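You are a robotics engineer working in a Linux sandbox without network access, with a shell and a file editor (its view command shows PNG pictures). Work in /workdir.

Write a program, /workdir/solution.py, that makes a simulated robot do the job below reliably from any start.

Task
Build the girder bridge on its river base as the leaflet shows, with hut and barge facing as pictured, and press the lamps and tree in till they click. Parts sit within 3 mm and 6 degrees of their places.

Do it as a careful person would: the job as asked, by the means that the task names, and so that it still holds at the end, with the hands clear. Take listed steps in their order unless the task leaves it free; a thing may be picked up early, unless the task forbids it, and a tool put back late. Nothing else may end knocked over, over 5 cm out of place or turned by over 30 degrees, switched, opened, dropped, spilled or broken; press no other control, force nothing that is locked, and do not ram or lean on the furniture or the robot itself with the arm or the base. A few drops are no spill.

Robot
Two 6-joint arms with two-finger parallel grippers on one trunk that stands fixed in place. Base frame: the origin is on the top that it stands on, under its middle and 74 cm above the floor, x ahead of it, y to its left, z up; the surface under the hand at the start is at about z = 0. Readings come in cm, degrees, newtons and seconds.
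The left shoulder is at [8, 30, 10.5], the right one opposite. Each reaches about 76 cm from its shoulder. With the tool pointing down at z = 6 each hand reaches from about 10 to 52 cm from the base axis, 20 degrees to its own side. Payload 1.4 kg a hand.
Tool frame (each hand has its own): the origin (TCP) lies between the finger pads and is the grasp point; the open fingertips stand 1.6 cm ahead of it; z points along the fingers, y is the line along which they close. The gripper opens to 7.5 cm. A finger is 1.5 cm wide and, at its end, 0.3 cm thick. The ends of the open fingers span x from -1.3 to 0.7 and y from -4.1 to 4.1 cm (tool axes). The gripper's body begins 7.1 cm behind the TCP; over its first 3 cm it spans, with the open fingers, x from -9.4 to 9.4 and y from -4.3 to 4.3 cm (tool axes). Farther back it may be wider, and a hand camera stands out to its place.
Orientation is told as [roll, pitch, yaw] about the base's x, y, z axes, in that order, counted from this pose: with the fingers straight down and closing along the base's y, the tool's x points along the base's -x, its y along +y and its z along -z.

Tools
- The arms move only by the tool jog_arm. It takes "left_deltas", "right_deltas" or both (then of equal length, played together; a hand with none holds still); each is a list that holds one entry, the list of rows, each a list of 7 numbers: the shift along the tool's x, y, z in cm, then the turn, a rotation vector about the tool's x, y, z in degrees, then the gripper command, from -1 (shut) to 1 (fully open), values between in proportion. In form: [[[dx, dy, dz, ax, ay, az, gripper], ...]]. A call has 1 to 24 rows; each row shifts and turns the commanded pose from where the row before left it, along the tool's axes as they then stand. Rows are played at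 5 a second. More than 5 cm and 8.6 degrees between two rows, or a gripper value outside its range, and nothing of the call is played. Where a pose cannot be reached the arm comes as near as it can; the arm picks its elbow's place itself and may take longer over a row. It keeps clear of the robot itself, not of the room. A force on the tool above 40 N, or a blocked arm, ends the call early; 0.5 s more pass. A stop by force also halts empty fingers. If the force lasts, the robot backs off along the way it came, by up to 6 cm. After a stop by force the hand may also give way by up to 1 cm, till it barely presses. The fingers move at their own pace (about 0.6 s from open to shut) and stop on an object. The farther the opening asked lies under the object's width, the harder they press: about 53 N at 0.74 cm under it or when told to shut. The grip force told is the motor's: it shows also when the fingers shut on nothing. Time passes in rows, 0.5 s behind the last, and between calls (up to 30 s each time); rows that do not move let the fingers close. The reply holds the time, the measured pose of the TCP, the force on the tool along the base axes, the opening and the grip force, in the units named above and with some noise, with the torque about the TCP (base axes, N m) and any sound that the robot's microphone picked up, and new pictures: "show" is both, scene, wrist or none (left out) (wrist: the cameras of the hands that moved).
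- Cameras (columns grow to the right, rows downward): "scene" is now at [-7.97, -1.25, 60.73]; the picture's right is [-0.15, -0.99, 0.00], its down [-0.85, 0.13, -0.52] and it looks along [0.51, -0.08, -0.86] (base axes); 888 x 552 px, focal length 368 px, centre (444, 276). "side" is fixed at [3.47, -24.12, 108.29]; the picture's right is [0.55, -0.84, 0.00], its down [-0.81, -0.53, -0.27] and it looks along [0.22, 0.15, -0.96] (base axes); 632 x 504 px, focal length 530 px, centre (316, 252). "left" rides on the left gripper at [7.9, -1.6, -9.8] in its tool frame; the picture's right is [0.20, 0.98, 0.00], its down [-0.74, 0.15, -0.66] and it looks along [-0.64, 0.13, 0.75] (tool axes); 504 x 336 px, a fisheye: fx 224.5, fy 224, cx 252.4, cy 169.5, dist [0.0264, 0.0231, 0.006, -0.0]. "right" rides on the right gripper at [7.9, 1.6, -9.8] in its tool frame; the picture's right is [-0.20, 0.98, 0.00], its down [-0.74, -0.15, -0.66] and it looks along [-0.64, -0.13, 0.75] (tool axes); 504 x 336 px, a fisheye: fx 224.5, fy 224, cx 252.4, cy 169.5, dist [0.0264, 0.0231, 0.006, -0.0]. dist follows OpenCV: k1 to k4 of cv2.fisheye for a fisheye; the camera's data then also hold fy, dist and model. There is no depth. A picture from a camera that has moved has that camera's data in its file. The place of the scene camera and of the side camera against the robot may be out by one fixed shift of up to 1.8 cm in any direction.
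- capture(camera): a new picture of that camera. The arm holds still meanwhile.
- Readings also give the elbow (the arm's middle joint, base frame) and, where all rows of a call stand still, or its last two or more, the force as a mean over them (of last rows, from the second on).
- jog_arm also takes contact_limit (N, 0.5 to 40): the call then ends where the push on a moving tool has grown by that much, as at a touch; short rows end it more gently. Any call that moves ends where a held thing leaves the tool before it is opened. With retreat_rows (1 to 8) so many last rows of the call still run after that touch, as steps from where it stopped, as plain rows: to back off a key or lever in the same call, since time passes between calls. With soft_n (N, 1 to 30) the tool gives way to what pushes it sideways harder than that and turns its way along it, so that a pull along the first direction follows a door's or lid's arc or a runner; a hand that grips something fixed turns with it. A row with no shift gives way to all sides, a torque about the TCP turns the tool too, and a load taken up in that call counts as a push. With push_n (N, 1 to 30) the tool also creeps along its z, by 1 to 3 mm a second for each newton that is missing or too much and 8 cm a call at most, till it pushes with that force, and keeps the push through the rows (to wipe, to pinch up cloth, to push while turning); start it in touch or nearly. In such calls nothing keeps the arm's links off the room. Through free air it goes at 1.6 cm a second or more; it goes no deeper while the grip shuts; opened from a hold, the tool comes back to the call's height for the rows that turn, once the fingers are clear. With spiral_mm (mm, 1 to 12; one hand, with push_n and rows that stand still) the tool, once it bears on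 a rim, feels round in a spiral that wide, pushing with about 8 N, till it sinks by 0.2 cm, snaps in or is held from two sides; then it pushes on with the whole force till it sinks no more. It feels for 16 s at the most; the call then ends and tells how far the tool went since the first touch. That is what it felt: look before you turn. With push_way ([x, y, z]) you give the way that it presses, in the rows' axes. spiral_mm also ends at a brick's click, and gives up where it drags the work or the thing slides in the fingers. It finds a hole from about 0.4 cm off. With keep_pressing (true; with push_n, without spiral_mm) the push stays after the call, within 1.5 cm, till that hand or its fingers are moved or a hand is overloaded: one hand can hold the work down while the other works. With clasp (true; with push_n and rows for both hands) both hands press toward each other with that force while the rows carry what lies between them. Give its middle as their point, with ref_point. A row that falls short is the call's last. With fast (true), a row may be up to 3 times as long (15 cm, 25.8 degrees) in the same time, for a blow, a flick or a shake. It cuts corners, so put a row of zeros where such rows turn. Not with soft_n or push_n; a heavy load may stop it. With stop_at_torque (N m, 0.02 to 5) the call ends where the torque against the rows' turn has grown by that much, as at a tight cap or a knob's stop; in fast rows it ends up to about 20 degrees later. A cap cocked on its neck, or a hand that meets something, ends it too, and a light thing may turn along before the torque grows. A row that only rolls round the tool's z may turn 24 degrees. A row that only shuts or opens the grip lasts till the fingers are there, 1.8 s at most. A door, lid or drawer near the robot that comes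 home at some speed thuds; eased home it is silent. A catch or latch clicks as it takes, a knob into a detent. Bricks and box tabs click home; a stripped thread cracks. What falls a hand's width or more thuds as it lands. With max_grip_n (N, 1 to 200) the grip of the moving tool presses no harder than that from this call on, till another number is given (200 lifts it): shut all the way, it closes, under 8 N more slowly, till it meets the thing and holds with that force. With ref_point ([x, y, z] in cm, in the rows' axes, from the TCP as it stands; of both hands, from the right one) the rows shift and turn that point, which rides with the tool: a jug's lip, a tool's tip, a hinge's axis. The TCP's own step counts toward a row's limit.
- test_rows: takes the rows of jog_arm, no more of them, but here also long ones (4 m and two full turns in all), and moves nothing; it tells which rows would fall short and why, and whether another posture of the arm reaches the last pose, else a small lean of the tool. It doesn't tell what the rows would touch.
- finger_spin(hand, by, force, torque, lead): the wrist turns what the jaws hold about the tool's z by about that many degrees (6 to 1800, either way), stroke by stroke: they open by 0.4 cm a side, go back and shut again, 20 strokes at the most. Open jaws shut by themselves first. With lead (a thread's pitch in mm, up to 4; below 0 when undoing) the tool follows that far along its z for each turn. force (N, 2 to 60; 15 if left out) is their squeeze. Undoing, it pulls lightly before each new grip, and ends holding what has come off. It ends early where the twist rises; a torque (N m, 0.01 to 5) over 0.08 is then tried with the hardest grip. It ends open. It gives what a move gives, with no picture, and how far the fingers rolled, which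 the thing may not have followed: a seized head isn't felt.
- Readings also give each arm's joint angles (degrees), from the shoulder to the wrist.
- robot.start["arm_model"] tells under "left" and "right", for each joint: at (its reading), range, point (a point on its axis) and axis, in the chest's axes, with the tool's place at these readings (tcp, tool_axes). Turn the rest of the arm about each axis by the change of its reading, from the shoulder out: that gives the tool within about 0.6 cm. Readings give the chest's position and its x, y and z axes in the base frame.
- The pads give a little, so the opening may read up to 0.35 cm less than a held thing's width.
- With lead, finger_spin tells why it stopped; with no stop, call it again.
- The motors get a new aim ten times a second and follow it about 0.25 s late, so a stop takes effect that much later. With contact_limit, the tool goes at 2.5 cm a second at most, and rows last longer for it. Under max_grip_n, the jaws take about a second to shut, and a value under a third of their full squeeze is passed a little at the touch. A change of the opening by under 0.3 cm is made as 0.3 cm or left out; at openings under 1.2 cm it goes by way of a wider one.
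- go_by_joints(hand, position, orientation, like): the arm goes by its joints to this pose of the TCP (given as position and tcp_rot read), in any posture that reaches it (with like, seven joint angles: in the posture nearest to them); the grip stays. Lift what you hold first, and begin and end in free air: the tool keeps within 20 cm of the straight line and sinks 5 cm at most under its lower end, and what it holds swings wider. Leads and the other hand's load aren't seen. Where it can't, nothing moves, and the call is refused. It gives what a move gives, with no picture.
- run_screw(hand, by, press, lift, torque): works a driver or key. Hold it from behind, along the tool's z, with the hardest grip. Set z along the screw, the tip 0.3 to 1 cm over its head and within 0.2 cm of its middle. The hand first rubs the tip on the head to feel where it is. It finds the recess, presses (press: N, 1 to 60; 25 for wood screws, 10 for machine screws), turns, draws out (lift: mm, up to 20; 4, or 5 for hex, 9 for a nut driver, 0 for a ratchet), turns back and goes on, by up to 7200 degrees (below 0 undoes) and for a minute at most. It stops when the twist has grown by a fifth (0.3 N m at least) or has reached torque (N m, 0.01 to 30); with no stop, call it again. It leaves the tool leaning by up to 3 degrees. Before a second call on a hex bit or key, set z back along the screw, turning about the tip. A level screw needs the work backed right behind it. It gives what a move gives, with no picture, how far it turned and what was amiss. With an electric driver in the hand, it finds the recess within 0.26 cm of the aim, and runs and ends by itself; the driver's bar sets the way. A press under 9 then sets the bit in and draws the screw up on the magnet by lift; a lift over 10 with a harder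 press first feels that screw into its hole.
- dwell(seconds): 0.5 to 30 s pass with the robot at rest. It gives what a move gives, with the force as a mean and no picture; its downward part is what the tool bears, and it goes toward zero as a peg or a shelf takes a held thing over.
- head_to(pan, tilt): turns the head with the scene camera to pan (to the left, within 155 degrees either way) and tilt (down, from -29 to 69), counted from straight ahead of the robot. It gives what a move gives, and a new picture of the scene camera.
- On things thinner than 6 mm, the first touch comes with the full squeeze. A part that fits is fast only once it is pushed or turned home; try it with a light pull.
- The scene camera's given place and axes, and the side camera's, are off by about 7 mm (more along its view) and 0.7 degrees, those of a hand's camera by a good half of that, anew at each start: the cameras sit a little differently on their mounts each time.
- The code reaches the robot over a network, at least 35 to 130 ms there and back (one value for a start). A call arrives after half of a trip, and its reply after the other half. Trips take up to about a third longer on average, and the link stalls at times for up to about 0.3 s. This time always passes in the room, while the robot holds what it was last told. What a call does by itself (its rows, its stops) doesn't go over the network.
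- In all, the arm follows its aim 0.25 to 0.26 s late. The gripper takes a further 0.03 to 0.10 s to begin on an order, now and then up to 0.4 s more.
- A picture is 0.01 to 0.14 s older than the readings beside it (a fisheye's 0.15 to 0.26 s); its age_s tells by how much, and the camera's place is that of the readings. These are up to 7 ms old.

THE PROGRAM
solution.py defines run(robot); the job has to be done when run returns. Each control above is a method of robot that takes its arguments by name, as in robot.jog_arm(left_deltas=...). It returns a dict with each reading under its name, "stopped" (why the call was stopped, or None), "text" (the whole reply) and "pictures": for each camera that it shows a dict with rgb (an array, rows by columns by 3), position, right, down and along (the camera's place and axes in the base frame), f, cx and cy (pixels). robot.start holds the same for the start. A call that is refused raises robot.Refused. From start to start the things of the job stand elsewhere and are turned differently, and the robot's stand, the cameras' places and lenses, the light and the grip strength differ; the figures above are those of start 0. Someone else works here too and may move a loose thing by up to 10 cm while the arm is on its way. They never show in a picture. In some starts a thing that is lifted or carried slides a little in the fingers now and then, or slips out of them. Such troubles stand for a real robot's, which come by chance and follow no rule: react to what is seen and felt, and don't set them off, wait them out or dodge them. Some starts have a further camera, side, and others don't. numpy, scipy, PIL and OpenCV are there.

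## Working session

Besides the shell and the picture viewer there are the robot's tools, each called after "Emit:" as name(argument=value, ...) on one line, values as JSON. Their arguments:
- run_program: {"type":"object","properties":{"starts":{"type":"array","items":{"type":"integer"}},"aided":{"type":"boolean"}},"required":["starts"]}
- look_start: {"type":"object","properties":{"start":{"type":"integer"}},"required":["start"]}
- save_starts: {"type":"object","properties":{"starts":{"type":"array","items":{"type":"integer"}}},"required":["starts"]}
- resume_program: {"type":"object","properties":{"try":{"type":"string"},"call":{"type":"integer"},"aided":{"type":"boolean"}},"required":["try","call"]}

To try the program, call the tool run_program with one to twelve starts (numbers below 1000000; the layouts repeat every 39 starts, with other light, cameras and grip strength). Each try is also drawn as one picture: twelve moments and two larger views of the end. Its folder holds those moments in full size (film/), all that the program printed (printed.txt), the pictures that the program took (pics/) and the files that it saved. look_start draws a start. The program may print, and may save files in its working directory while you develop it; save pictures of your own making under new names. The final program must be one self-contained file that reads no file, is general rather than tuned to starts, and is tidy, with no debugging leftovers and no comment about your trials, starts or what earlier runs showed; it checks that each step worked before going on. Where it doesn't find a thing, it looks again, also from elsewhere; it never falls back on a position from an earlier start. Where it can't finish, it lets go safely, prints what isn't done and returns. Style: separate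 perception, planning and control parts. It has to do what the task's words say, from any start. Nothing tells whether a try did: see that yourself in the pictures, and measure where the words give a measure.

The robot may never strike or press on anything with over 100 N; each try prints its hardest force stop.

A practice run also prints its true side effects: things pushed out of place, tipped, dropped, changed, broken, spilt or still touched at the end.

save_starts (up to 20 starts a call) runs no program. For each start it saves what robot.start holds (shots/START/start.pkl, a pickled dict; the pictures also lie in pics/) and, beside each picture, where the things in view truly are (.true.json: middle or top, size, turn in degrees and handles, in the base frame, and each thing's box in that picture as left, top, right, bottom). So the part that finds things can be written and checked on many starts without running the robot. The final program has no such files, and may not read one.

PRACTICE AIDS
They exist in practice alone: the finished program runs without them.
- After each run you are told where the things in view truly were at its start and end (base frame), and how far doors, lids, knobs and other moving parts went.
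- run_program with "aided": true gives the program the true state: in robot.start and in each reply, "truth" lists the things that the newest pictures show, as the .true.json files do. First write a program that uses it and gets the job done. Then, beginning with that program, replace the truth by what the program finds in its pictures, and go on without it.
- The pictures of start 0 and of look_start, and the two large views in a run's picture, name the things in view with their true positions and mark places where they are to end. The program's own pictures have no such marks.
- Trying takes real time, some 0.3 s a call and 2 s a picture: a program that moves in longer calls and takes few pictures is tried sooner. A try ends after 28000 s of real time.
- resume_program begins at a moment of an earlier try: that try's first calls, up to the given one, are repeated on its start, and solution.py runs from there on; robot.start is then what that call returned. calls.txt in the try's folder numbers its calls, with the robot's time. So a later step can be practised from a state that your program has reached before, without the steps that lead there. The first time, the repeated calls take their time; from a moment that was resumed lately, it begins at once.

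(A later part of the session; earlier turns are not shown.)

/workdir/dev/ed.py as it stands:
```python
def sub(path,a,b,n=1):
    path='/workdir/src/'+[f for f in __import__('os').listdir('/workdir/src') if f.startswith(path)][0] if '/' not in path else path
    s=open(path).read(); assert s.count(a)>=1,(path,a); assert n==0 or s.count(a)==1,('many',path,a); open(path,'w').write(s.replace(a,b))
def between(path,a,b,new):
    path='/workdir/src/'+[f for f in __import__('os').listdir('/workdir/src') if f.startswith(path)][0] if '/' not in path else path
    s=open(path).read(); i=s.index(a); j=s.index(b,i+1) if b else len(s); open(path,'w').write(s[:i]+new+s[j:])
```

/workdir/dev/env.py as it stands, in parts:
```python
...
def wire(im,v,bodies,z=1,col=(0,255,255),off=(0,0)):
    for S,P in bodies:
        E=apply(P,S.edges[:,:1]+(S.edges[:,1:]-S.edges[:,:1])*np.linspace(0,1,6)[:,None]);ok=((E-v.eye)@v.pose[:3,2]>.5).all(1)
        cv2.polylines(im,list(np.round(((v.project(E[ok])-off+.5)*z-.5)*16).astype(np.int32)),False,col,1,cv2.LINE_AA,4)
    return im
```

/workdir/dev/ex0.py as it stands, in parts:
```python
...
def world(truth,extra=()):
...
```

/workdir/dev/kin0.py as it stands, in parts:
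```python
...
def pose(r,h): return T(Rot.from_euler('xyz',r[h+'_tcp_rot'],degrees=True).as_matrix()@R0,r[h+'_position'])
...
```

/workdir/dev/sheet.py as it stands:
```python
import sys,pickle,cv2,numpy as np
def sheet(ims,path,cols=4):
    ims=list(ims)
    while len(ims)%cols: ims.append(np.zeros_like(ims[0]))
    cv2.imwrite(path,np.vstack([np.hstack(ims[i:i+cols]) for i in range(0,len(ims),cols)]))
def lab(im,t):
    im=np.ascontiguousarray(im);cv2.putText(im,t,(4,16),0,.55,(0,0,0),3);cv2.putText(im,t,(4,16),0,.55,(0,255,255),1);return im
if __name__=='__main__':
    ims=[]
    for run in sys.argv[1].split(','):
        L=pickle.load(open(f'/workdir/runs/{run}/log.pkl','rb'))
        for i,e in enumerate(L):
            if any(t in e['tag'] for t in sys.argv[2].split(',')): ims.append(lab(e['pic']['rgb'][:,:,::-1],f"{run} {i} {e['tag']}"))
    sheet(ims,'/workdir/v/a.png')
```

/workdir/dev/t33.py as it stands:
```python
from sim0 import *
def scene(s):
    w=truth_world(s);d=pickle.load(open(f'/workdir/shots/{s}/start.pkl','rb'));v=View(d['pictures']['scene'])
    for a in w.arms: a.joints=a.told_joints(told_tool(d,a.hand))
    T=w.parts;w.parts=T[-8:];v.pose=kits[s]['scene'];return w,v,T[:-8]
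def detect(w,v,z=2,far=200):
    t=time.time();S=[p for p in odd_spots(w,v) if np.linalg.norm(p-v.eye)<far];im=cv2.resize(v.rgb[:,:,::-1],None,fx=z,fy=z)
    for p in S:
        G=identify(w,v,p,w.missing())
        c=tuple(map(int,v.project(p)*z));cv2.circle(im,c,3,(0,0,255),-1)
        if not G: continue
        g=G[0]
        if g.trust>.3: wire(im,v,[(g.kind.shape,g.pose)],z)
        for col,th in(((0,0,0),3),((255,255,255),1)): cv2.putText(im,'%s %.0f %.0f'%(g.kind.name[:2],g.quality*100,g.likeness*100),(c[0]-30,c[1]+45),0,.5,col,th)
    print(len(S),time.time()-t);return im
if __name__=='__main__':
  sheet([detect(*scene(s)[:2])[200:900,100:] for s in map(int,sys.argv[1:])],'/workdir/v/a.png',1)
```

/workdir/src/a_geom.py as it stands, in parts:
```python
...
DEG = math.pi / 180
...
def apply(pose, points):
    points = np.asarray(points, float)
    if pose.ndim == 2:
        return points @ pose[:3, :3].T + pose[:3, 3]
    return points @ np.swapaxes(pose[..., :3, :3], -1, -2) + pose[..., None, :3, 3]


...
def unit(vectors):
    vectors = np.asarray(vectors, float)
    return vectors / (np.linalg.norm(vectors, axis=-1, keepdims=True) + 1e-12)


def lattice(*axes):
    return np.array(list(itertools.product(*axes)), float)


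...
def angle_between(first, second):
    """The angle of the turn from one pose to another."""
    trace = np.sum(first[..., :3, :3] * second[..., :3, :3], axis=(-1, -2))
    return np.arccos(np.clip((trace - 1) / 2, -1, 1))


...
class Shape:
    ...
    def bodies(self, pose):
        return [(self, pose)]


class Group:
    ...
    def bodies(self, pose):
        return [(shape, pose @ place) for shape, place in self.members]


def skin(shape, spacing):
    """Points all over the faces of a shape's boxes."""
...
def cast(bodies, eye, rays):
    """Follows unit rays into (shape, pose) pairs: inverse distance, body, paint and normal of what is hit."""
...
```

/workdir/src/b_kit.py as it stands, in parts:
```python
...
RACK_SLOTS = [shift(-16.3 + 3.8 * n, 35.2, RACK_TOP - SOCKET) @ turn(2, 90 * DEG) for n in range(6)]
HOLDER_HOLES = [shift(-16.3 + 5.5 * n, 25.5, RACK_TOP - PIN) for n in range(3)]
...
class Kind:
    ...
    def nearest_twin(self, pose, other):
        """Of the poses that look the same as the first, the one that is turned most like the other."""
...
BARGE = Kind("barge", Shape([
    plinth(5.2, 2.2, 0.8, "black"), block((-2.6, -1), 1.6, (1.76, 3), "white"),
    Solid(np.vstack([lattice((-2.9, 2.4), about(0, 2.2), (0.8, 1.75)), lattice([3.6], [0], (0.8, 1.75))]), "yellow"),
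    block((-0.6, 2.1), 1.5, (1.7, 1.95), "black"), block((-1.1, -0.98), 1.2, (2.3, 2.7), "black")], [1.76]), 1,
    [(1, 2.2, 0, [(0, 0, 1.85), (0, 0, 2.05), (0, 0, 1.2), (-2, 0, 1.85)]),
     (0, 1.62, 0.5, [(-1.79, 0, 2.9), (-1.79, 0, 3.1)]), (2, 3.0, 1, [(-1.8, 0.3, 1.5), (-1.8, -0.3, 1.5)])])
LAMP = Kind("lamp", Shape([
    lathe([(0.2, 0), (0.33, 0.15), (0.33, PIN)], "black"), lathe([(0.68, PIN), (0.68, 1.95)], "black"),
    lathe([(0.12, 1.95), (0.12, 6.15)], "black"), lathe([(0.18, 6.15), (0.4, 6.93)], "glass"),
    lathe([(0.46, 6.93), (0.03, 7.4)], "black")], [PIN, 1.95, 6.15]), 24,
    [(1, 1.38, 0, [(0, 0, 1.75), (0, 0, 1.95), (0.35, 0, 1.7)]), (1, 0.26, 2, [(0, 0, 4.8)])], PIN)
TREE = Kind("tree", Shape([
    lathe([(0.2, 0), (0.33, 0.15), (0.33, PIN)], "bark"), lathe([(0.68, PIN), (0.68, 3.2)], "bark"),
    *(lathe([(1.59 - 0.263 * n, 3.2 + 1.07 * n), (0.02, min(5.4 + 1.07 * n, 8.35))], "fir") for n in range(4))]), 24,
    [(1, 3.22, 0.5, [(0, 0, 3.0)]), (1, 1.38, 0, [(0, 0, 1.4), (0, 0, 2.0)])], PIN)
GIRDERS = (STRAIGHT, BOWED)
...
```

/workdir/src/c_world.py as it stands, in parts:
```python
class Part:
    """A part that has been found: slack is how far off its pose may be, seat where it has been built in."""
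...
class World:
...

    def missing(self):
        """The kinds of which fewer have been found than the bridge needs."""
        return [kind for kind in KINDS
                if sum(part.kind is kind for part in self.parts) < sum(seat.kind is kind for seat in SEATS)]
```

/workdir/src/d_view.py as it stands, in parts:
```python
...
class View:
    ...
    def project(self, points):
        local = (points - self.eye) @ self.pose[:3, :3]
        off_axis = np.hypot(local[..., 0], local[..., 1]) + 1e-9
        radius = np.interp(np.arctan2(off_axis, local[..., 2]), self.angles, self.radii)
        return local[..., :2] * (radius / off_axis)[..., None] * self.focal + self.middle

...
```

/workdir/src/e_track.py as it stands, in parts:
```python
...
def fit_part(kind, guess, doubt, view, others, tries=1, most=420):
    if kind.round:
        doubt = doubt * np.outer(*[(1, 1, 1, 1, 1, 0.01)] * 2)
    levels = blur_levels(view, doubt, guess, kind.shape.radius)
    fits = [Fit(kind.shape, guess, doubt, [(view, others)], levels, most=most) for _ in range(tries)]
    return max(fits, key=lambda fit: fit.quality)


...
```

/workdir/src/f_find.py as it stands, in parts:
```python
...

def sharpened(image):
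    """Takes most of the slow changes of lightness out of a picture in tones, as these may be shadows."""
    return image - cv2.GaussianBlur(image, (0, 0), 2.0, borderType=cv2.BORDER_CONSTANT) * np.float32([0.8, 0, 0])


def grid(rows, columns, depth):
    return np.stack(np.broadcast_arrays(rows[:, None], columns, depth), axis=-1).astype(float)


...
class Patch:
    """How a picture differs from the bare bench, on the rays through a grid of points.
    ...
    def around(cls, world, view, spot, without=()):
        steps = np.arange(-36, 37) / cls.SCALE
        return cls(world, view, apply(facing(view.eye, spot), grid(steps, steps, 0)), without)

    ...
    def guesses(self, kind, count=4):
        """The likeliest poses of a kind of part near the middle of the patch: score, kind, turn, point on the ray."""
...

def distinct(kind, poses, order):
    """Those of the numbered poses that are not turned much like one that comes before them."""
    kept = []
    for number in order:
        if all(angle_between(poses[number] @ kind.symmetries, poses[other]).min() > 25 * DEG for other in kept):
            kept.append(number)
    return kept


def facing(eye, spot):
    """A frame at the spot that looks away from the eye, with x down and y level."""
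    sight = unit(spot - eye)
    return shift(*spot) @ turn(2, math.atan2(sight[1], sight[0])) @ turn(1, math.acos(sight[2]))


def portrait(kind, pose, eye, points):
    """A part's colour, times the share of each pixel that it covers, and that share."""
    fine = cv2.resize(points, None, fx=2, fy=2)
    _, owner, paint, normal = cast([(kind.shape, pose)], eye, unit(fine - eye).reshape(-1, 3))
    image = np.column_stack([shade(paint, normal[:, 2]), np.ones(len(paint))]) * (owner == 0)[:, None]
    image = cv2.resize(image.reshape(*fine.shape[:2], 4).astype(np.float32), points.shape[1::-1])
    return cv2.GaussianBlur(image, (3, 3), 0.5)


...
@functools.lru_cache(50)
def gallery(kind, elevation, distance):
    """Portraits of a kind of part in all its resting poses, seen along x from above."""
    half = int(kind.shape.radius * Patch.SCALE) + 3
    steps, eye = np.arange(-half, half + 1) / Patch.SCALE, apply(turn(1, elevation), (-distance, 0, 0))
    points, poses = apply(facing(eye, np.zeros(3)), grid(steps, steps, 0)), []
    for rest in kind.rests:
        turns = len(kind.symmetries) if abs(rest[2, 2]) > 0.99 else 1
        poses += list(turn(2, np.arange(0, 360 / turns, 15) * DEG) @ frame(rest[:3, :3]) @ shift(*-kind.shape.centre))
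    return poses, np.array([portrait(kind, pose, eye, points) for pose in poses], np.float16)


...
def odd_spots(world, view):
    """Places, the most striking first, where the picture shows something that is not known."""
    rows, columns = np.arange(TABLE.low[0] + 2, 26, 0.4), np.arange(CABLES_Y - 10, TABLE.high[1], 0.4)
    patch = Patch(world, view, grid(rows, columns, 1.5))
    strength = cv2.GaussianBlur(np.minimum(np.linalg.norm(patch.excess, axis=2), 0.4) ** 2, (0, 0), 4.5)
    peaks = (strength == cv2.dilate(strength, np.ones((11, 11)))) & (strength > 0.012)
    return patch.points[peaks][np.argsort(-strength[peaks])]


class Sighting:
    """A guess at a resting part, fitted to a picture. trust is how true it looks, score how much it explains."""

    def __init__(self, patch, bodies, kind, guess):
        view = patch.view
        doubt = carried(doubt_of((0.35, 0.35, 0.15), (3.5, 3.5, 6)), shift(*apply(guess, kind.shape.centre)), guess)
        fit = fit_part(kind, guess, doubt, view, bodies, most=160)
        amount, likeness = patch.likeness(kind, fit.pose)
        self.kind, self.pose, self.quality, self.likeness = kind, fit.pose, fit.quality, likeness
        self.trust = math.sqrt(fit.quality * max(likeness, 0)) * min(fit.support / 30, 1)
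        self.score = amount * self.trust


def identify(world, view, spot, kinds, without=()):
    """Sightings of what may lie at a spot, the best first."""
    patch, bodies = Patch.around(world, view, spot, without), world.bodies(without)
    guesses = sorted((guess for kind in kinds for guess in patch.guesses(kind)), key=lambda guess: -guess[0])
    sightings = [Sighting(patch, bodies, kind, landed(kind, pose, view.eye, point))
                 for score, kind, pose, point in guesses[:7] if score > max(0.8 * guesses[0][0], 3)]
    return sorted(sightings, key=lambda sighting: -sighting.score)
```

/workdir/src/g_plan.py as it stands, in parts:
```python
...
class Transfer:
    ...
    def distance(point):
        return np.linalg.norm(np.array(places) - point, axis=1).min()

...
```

View /workdir/v/a.png

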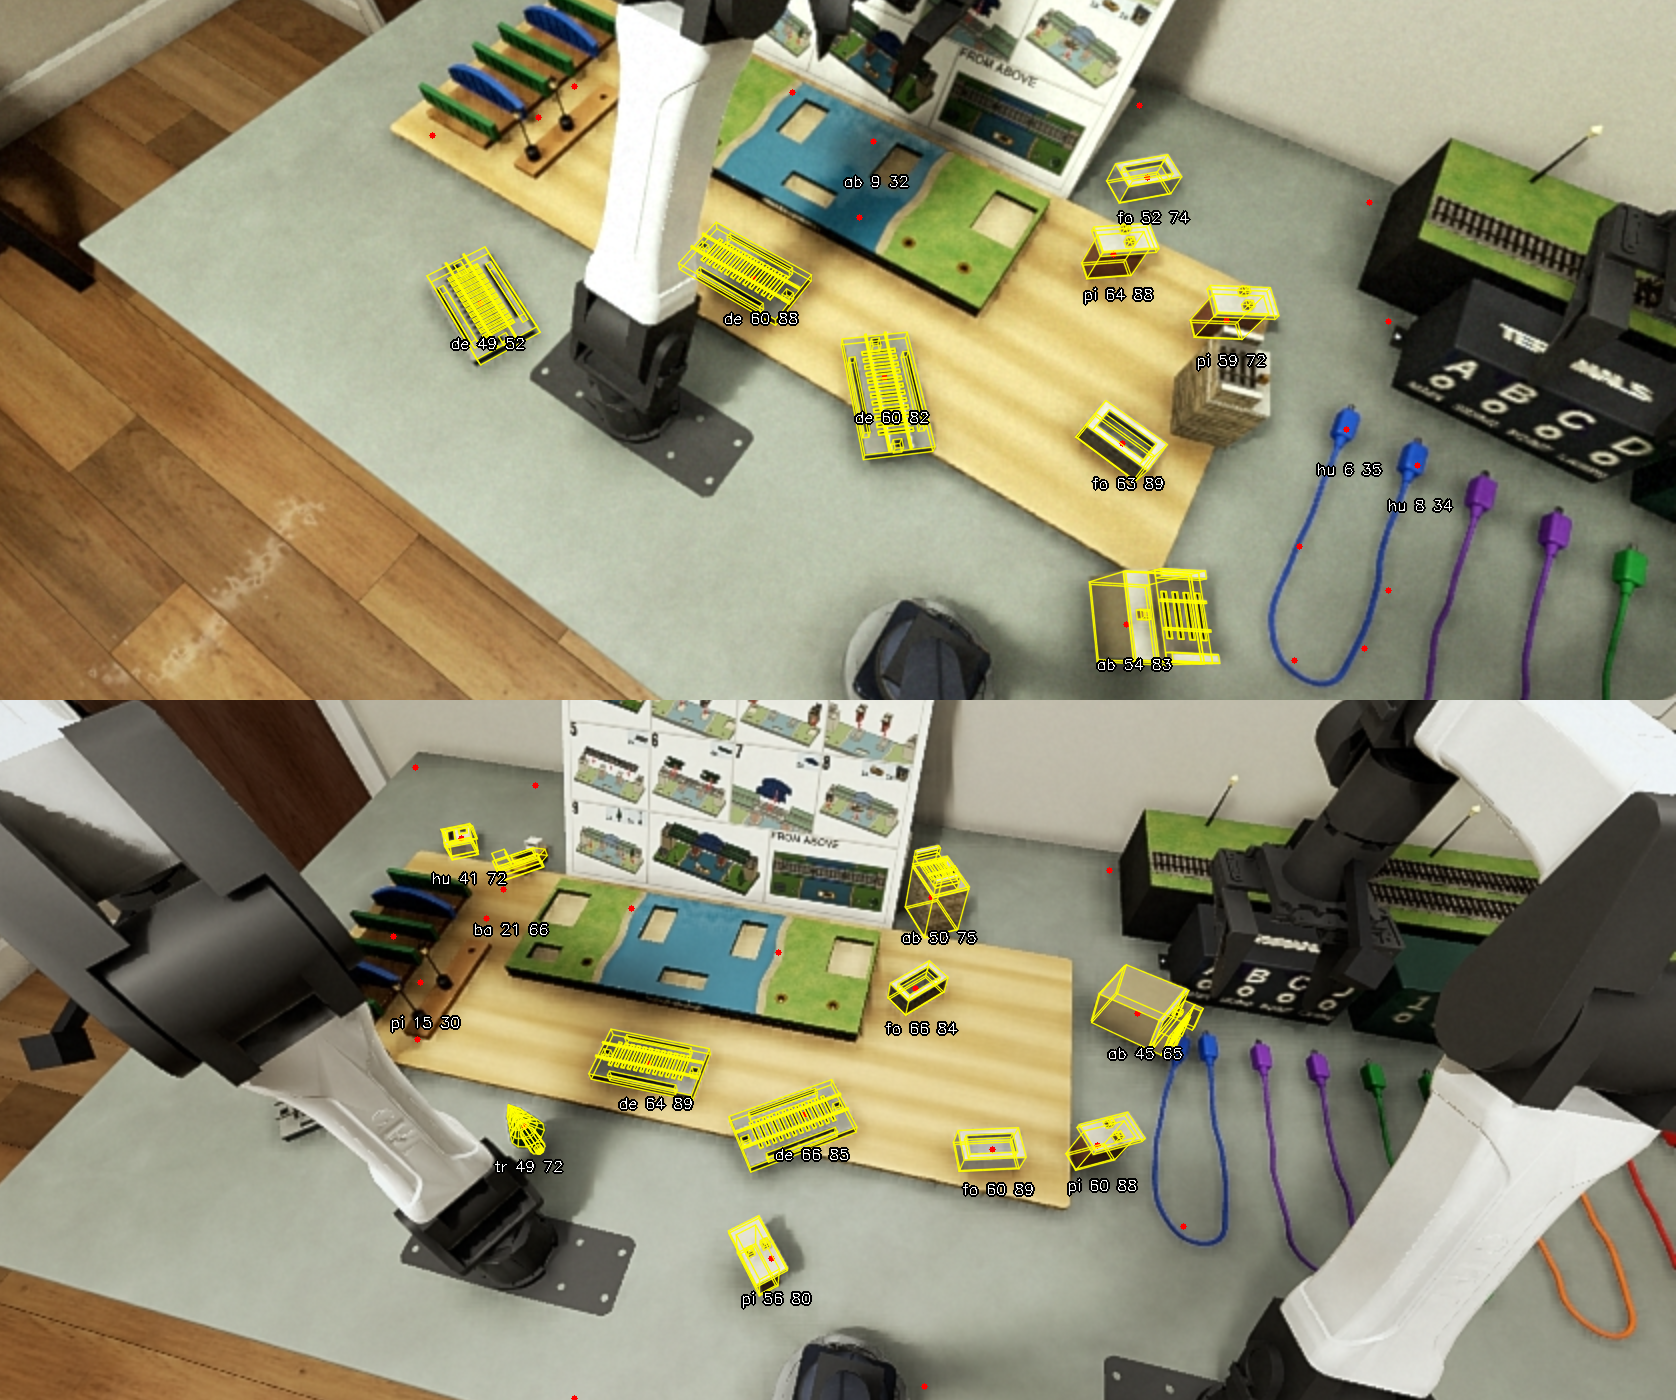

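```bash
cd /workdir/dev && cat >> ../src/f_find.py <<'E'
def discover(world, view, farthest, known_clutter=()):
    """Adds to the world those of the missing parts that a picture shows, in the racks or anywhere else."""
    def adopt(sightings):
        best = max(sightings, key=lambda sighting: sighting.score, default=None)
        if best and best.trust > 0.3:
            world.parts.append(Part(best.kind, best.pose, 1.0))
            world.parts[-1].sighting = best

    for slots, kinds in ((RACK_SLOTS, GIRDERS), (HOLDER_HOLES, (LAMP, TREE))):
        for slot in sorted(slots, key=lambda slot: distance(slot[:3, 3], view.eye)):
            wanted = set(kinds) & set(world.missing())
            if wanted and world.vacant(slot) and distance(slot[:3, 3], view.eye) < farthest:
                patch = Patch.around(world, view, slot[:3, 3])
                adopt(Sighting(patch, world.bodies(), kind, slot, 0.4) for kind in wanted)
    tried = list(known_clutter)
    while world.missing():
        spot = next((spot for spot in odd_spots(world, view) if distance(spot, view.eye) < farthest
                     and all(distance(spot, other) > 1.5 for other in tried)), None)
        if spot is None:
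            break
        tried.append(spot)
        adopt(identify(world, view, spot, world.missing()))


E
python - <<'E'
from ed import *
sub('f_','kind, guess):\n        view = patch.view','kind, guess, freedom=1.0):\n        view = patch.view')
sub('f_','fit_part(kind, guess, doubt, view, bodies, most=160)','fit_part(kind, guess, doubt * freedom ** 2, view, bodies, most=160)')
sub('f_','def gallery(kind, elevation, distance)','def gallery(kind, elevation, remoteness)');sub('f_','(-distance, 0, 0)','(-remoteness, 0, 0)')
between('f_','def distinct','def facing','''def distinct(kind, poses, order):
    """Those of the numbered poses that are not turned much like one that comes before them."""
    ranked = poses[order]
    alike = angle_between((ranked[:, None] @ kind.symmetries)[:, None], ranked[:, None]).min(axis=2) < 20 * DEG
    return order[~np.tril(alike, -1).any(axis=1)]


''')
sub('f_','return poses, np.array([portrait','return np.array(poses), np.array([portrait')
sub('a_','def lattice','''def distance(first, second):
    return np.linalg.norm(np.subtract(first, second), axis=-1)


def lattice''')
sub('c_world','    def missing','''    def vacant(self, slot, but_for=None):
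        return all(distance(part.pose[:3, 3], slot[:3, 3]) > 1.8 for part in self.parts if part is not but_for)

    def missing''')
E
cat > t34.py <<'E'
from t33 import *
for s in map(int,sys.argv[1:]):
    w,v,T=scene(s);T+=w.parts;w.parts=[];t=time.time()
    vis=[np.mean(cast(w.bodies(),v.eye,unit(X-v.eye))[0]*(distance(X,v.eye)-1.2)<1) for X in (apply(p.pose,skin(p.kind.shape,1)) for p in T)]
    discover(w,v,200);out=[]
    for p in w.parts:
        m=[q for q in T if q.kind is p.kind and distance(q.centre,p.centre)<2.5]
        if m:
            q=m[0];q.seen=1;a=angle_between(p.kind.nearest_twin(p.pose,q.pose),q.pose)/DEG;d=distance(q.centre,p.centre)
            if d>.6 or a>10 and q.pose[2,2]>.5 or p.sighting.trust<.4: out.append('%s(d%.1f a%.0f t%.2f)'%(p.kind.name[:3],d,a,p.sighting.trust))
        else: out.append('%s%s:%.2f'%('' if p.kind in(BARGE,TREE) else 'FALSE ',p.kind.name[:3],p.sighting.trust)+'L'*int(p.pose[2,2]<.8))
    out+=['MISS %s %.1f'%(q.kind.name[:3],x) for q,x in zip(T,vis) if not hasattr(q,'seen') and x>.75]
    print(s,'%.0fs'%(time.time()-t),*out,flush=True)
E
(python t34.py $(seq 0 19) > /tmp/a.txt &  python t34.py $(seq 20 38) > /tmp/b.txt; wait); cat /tmp/a.txt /tmp/b.txt
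```

```text
0 9s FALSE foo:0.44L bar:0.65 FALSE hut:0.38L FALSE dec:0.37 FALSE pie:0.37L abu(d0.8 a9 t0.59) pie(d1.2 a92 t0.32) MISS pie 1.0 MISS abu 0.9 MISS dec 1.0
1 7s lam(d0.2 a0 t0.34) lam(d0.1 a0 t0.36) tre:0.31 hut(d0.8 a174 t0.45) abu(d1.4 a180 t0.42) str(d1.6 a8 t0.38)
2 7s abu(d0.9 a9 t0.50) dec(d0.6 a2 t0.61) FALSE hut:0.43L MISS pie 1.0 MISS lam 1.0 MISS lam 0.9
3 7s bow(d0.0 a1 t0.34) bar:0.72 pie(d1.2 a16 t0.59) FALSE foo:0.42L dec(d0.7 a3 t0.55) MISS foo 1.0 MISS lam 1.0 MISS lam 1.0
4 6s abu(d0.4 a11 t0.61) bar:0.67 tre:0.50 pie(d2.5 a111 t0.37)
5 6s str(d0.0 a0 t0.35) lam(d0.2 a0 t0.30) bar:0.64 tre:0.34 MISS foo 1.0
6 6s bar:0.63 foo(d2.1 a2 t0.38) tre:0.49 FALSE abu:0.37L
7 6s str(d0.0 a0 t0.30) tre:0.59 FALSE foo:0.45L bar:0.61 FALSE abu:0.32L FALSE hut:0.33L abu(d2.4 a179 t0.45) MISS foo 1.0
8 6s lam(d0.2 a0 t0.39) lam(d0.1 a0 t0.37) tre:0.50 dec(d1.4 a1 t0.55) FALSE hut:0.33 bar:0.40
9 6s lam(d0.1 a0 t0.36) bar:0.69 tre:0.67
10 6s str(d0.0 a1 t0.34) FALSE pie:0.34L FALSE foo:0.46L FALSE hut:0.39L tre:0.69 dec(d0.3 a177 t0.48) MISS pie 0.9
11 7s FALSE abu:0.36L bar:0.65 FALSE str:0.43 MISS lam 1.0 MISS lam 1.0
12 7s bar:0.54 FALSE str:0.43 MISS lam 1.0 MISS lam 1.0
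13 6s lam(d0.2 a0 t0.38) lam(d0.1 a0 t0.35) abu(d0.6 a10 t0.58) FALSE foo:0.37 foo(d0.8 a14 t0.65) tre:0.56 bar:0.59 MISS foo 1.0
14 5s lam(d0.2 a0 t0.37) lam(d0.1 a0 t0.32) bar:0.70 tre:0.50 FALSE foo:0.30L
15 6s abu(d2.4 a172 t0.45) FALSE foo:0.48L FALSE hut:0.32L FALSE str:0.41 MISS lam 1.0 MISS lam 1.0
16 8s lam(d0.3 a0 t0.40) lam(d0.2 a0 t0.35) bar:0.72 MISS abu 1.0
17 7s MISS lam 1.0 MISS lam 1.0
18 5s bar:0.64 abu(d2.5 a178 t0.43) dec(d1.4 a2 t0.54) tre:0.41 pie(d2.2 a128 t0.35) FALSE foo:0.30L
19 6s lam(d0.2 a0 t0.30) lam(d0.2 a0 t0.33) dec(d2.0 a1 t0.52) tre:0.54
20 8s bar:0.59 FALSE abu:0.42L
21 5s FALSE abu:0.53L tre:0.48 FALSE foo:0.38L bar:0.70
22 9s str(d0.0 a0 t0.37) lam(d0.2 a0 t0.35) bar:0.66 tre:0.70 FALSE foo:0.47L FALSE bow:0.34 MISS foo 1.0 MISS abu 1.0
23 6s str(d0.0 a0 t0.39) abu(d0.7 a10 t0.54) bar:0.44 tre:0.59L pie(d0.8 a3 t0.73) FALSE dec:0.51L MISS lam 1.0 MISS lam 1.0
24 6s abu(d0.9 a2 t0.51) FALSE foo:0.44L bar:0.63 dec(d0.3 a179 t0.60) foo(d0.9 a26 t0.40) FALSE pie:0.35L
25 8s bar:0.67 FALSE foo:0.39L tre:0.65 hut(d0.1 a180 t0.48)
26 7s lam(d0.2 a0 t0.32) bar:0.68 tre:0.46 dec(d0.2 a178 t0.66) FALSE bow:0.31 MISS foo 1.0
27 7s bow(d0.1 a1 t0.37) tre:0.35 FALSE foo:0.45L MISS foo 1.0 MISS lam 1.0 MISS lam 1.0
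28 7s bar:0.72 FALSE foo:0.41L FALSE bow:0.33 MISS foo 1.0 MISS dec 0.9 MISS lam 1.0
29 9s abu(d0.9 a1 t0.59) bar:0.67 foo(d0.6 a3 t0.72) tre:0.31 FALSE str:0.30 MISS lam 1.0 MISS lam 1.0
30 11s lam(d0.2 a0 t0.32) FALSE abu:0.45L bar:0.61 FALSE foo:0.41L tre:0.32 MISS foo 1.0 MISS abu 1.0 MISS lam 0.8
31 7s bar:0.65 FALSE foo:0.49L FALSE hut:0.36L dec(d0.3 a179 t0.33) abu(d1.6 a180 t0.31) tre:0.49 dec(d2.0 a3 t0.45) lam(d0.9 a0 t0.43) MISS hut 1.0 MISS foo 1.0
32 5s tre:0.67
33 7s dec(d0.4 a179 t0.74) bar:0.66 tre:0.37 FALSE bow:0.32 FALSE foo:0.66L MISS foo 1.0 MISS lam 1.0
34 6s bar:0.70
35 6s bar:0.72 dec(d0.2 a179 t0.60) tre:0.64 hut(d0.4 a178 t0.45) FALSE foo:0.30L
36 6s bar:0.71 dec(d0.2 a179 t0.53) tre:0.55
37 6s abu(d1.9 a179 t0.50) bar:0.56 dec(d0.7 a2 t0.64) tre:0.54 lam(d0.8 a1 t0.30) MISS lam 1.0
38 6s bar:0.73 tre:0.33 FALSE foo:0.33L lam(d0.7 a0 t0.31) MISS dec 0.8 MISS lam 1.0
```

```bash
cd /workdir/dev && python - <<'E'
from ed import *
between('f_','def sharpened','def grid','''def detail(image):
    """A picture in tones without its finest grain and most of its slow changes of lightness, which may be shadows."""
    fine, coarse = (cv2.GaussianBlur(image, (size, size), 0, borderType=cv2.BORDER_CONSTANT) for size in (3, 13))
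    return fine - coarse * np.float32([0.75, 0, 0])


''')
sub('f_','sharpened(','detail(',0)
sub('f_','    return cv2.GaussianBlur(image, (3, 3), 0.5)\n','');sub('f_','    image = cv2.resize(image.reshape','    return cv2.resize(image.reshape')
sub('f_','min(fit.support / 30, 1)','min(fit.support / 30, 1) * (1 if guess[2, 2] > 0.8 else 0.9)')
sub('f_','''    tried = list(known_clutter)
    while world.missing():''','''    tried, wanted = list(known_clutter), world.missing()
    while wanted:''');sub('f_','spot, world.missing()))','spot, wanted))')
sub('f_','0.8 * guesses[0][0], 3)','0.75 * guesses[0][0], 2)');sub('f_','strength > 0.012','strength > 0.008')
sub('/workdir/dev/t34.py',"        else: out.append(","""        else:
          if p.kind not in(BARGE,TREE) or p.sighting.trust<.42:
            c=np.clip(v.project(p.centre)-35,0,v.size-70).astype(int);im=cv2.resize(v.rgb[c[1]:c[1]+70,c[0]:c[0]+70,::-1],None,fx=3,fy=3);cv2.imwrite('/tmp/f/%02d_%d.png'%(s,len(out)),lab(wire(im,v,[(p.kind.shape,p.pose)],3,off=c),'%d %s %.0f %.0f'%(s,p.kind.name[:3],p.sighting.quality*100,p.sighting.likeness*100)))
          out.append(""")
E
rm -rf /tmp/f; mkdir /tmp/f; (python t34.py $(seq 0 19) > /tmp/a.txt &  python t34.py $(seq 20 38) > /tmp/b.txt; wait); cat /tmp/a.txt /tmp/b.txt | sed 's/lam([^)]*)//g;s/MISS lam ...//g;s/FALSE [^ ]*//g;s/  */ /g'; python -c "
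from sheet import *;import glob
sheet([cv2.imread(f) for f in sorted(glob.glob('/tmp/f/*'))][:72],'/workdir/v/a.png',9)"
```

```text
0 14s bar:0.65 hut(d1.3 a153 t0.35) abu(d0.7 a9 t0.61) MISS pie 1.0 MISS abu 0.9 MISS dec 1.0
1 9s tre:0.33 hut(d0.8 a174 t0.48) 
2 10s dec(d0.7 a1 t0.61) MISS pie 1.0 
3 11s bar:0.73 pie(d1.2 a16 t0.60) dec(d0.7 a3 t0.58) 
4 9s abu(d0.4 a11 t0.64) bar:0.67 
5 15s str(d0.0 a0 t0.36) bar:0.66 tre:0.35 
6 12s bar:0.64 hut(d0.1 a2 t0.39) tre:0.49 foo(d2.1 a2 t0.39) MISS pie 0.9
7 11s tre:0.59 bar:0.62 abu(d1.6 a175 t0.37)
8 12s tre:0.51 bar:0.30 
9 7s bar:0.70 hut(d0.1 a179 t0.57) tre:0.67
10 8s str(d0.0 a1 t0.33) tre:0.69
11 10s bar:0.40 MISS dec 1.0 
12 10s abu(d0.7 a14 t0.52) bar:0.55 
13 14s abu(d0.6 a10 t0.59) bar:0.61 foo(d0.2 a13 t0.73) tre:0.60 foo(d0.9 a176 t0.31) MISS dec 1.0
14 8s bar:0.71 tre:0.51 
15 12s abu(d2.4 a172 t0.40) 
16 17s bar:0.73 MISS foo 1.0 MISS dec 1.0
17 11s 
18 12s abu(d2.2 a64 t0.34) bar:0.64 tre:0.42
19 15s dec(d2.0 a1 t0.57) tre:0.58 
20 16s bar:0.60 
21 10s abu(d1.7 a65 t0.33) tre:0.50 bar:0.71 
22 16s str(d0.0 a0 t0.36) abu(d1.2 a1 t0.46) bar:0.67 tre:0.71 MISS foo 1.0
23 12s str(d0.0 a0 t0.38) abu(d0.6 a10 t0.49) bar:0.46 tre:0.54L hut(d1.2 a169 t0.40) 
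24 10s abu(d0.9 a2 t0.54) bar:0.63 MISS hut 1.0
25 10s bar:0.68 tre:0.62 hut(d0.1 a180 t0.49) 
26 16s bar:0.69 foo(d0.2 a178 t0.46) MISS dec 0.9
27 16s bow(d0.1 a1 t0.38) tre:0.36 
28 13s bar:0.74 MISS hut 1.0 MISS foo 1.0 MISS dec 0.9 
29 17s abu(d0.9 a1 t0.60) bar:0.68 tre:0.31 foo(d0.6 a6 t0.64) 
30 18s bar:0.62 abu(d1.0 a180 t0.41) tre:0.32 MISS foo 1.0 MISS abu 1.0 
31 10s bar:0.66 dec(d0.1 a179 t0.39) tre:0.49
32 12s str(d0.0 a0 t0.39) tre:0.68
33 15s tre:0.37 MISS foo 1.0
34 11s bar:0.70 foo(d0.3 a89 t0.44) 
35 12s bar:0.72 pie(d2.4 a91 t0.30) tre:0.65 hut(d0.7 a89 t0.37)
36 12s bar:0.72 tre:0.56
37 12s abu(d1.9 a179 t0.47) bar:0.56 tre:0.55 
38 14s bar:0.73 tre:0.33 
```

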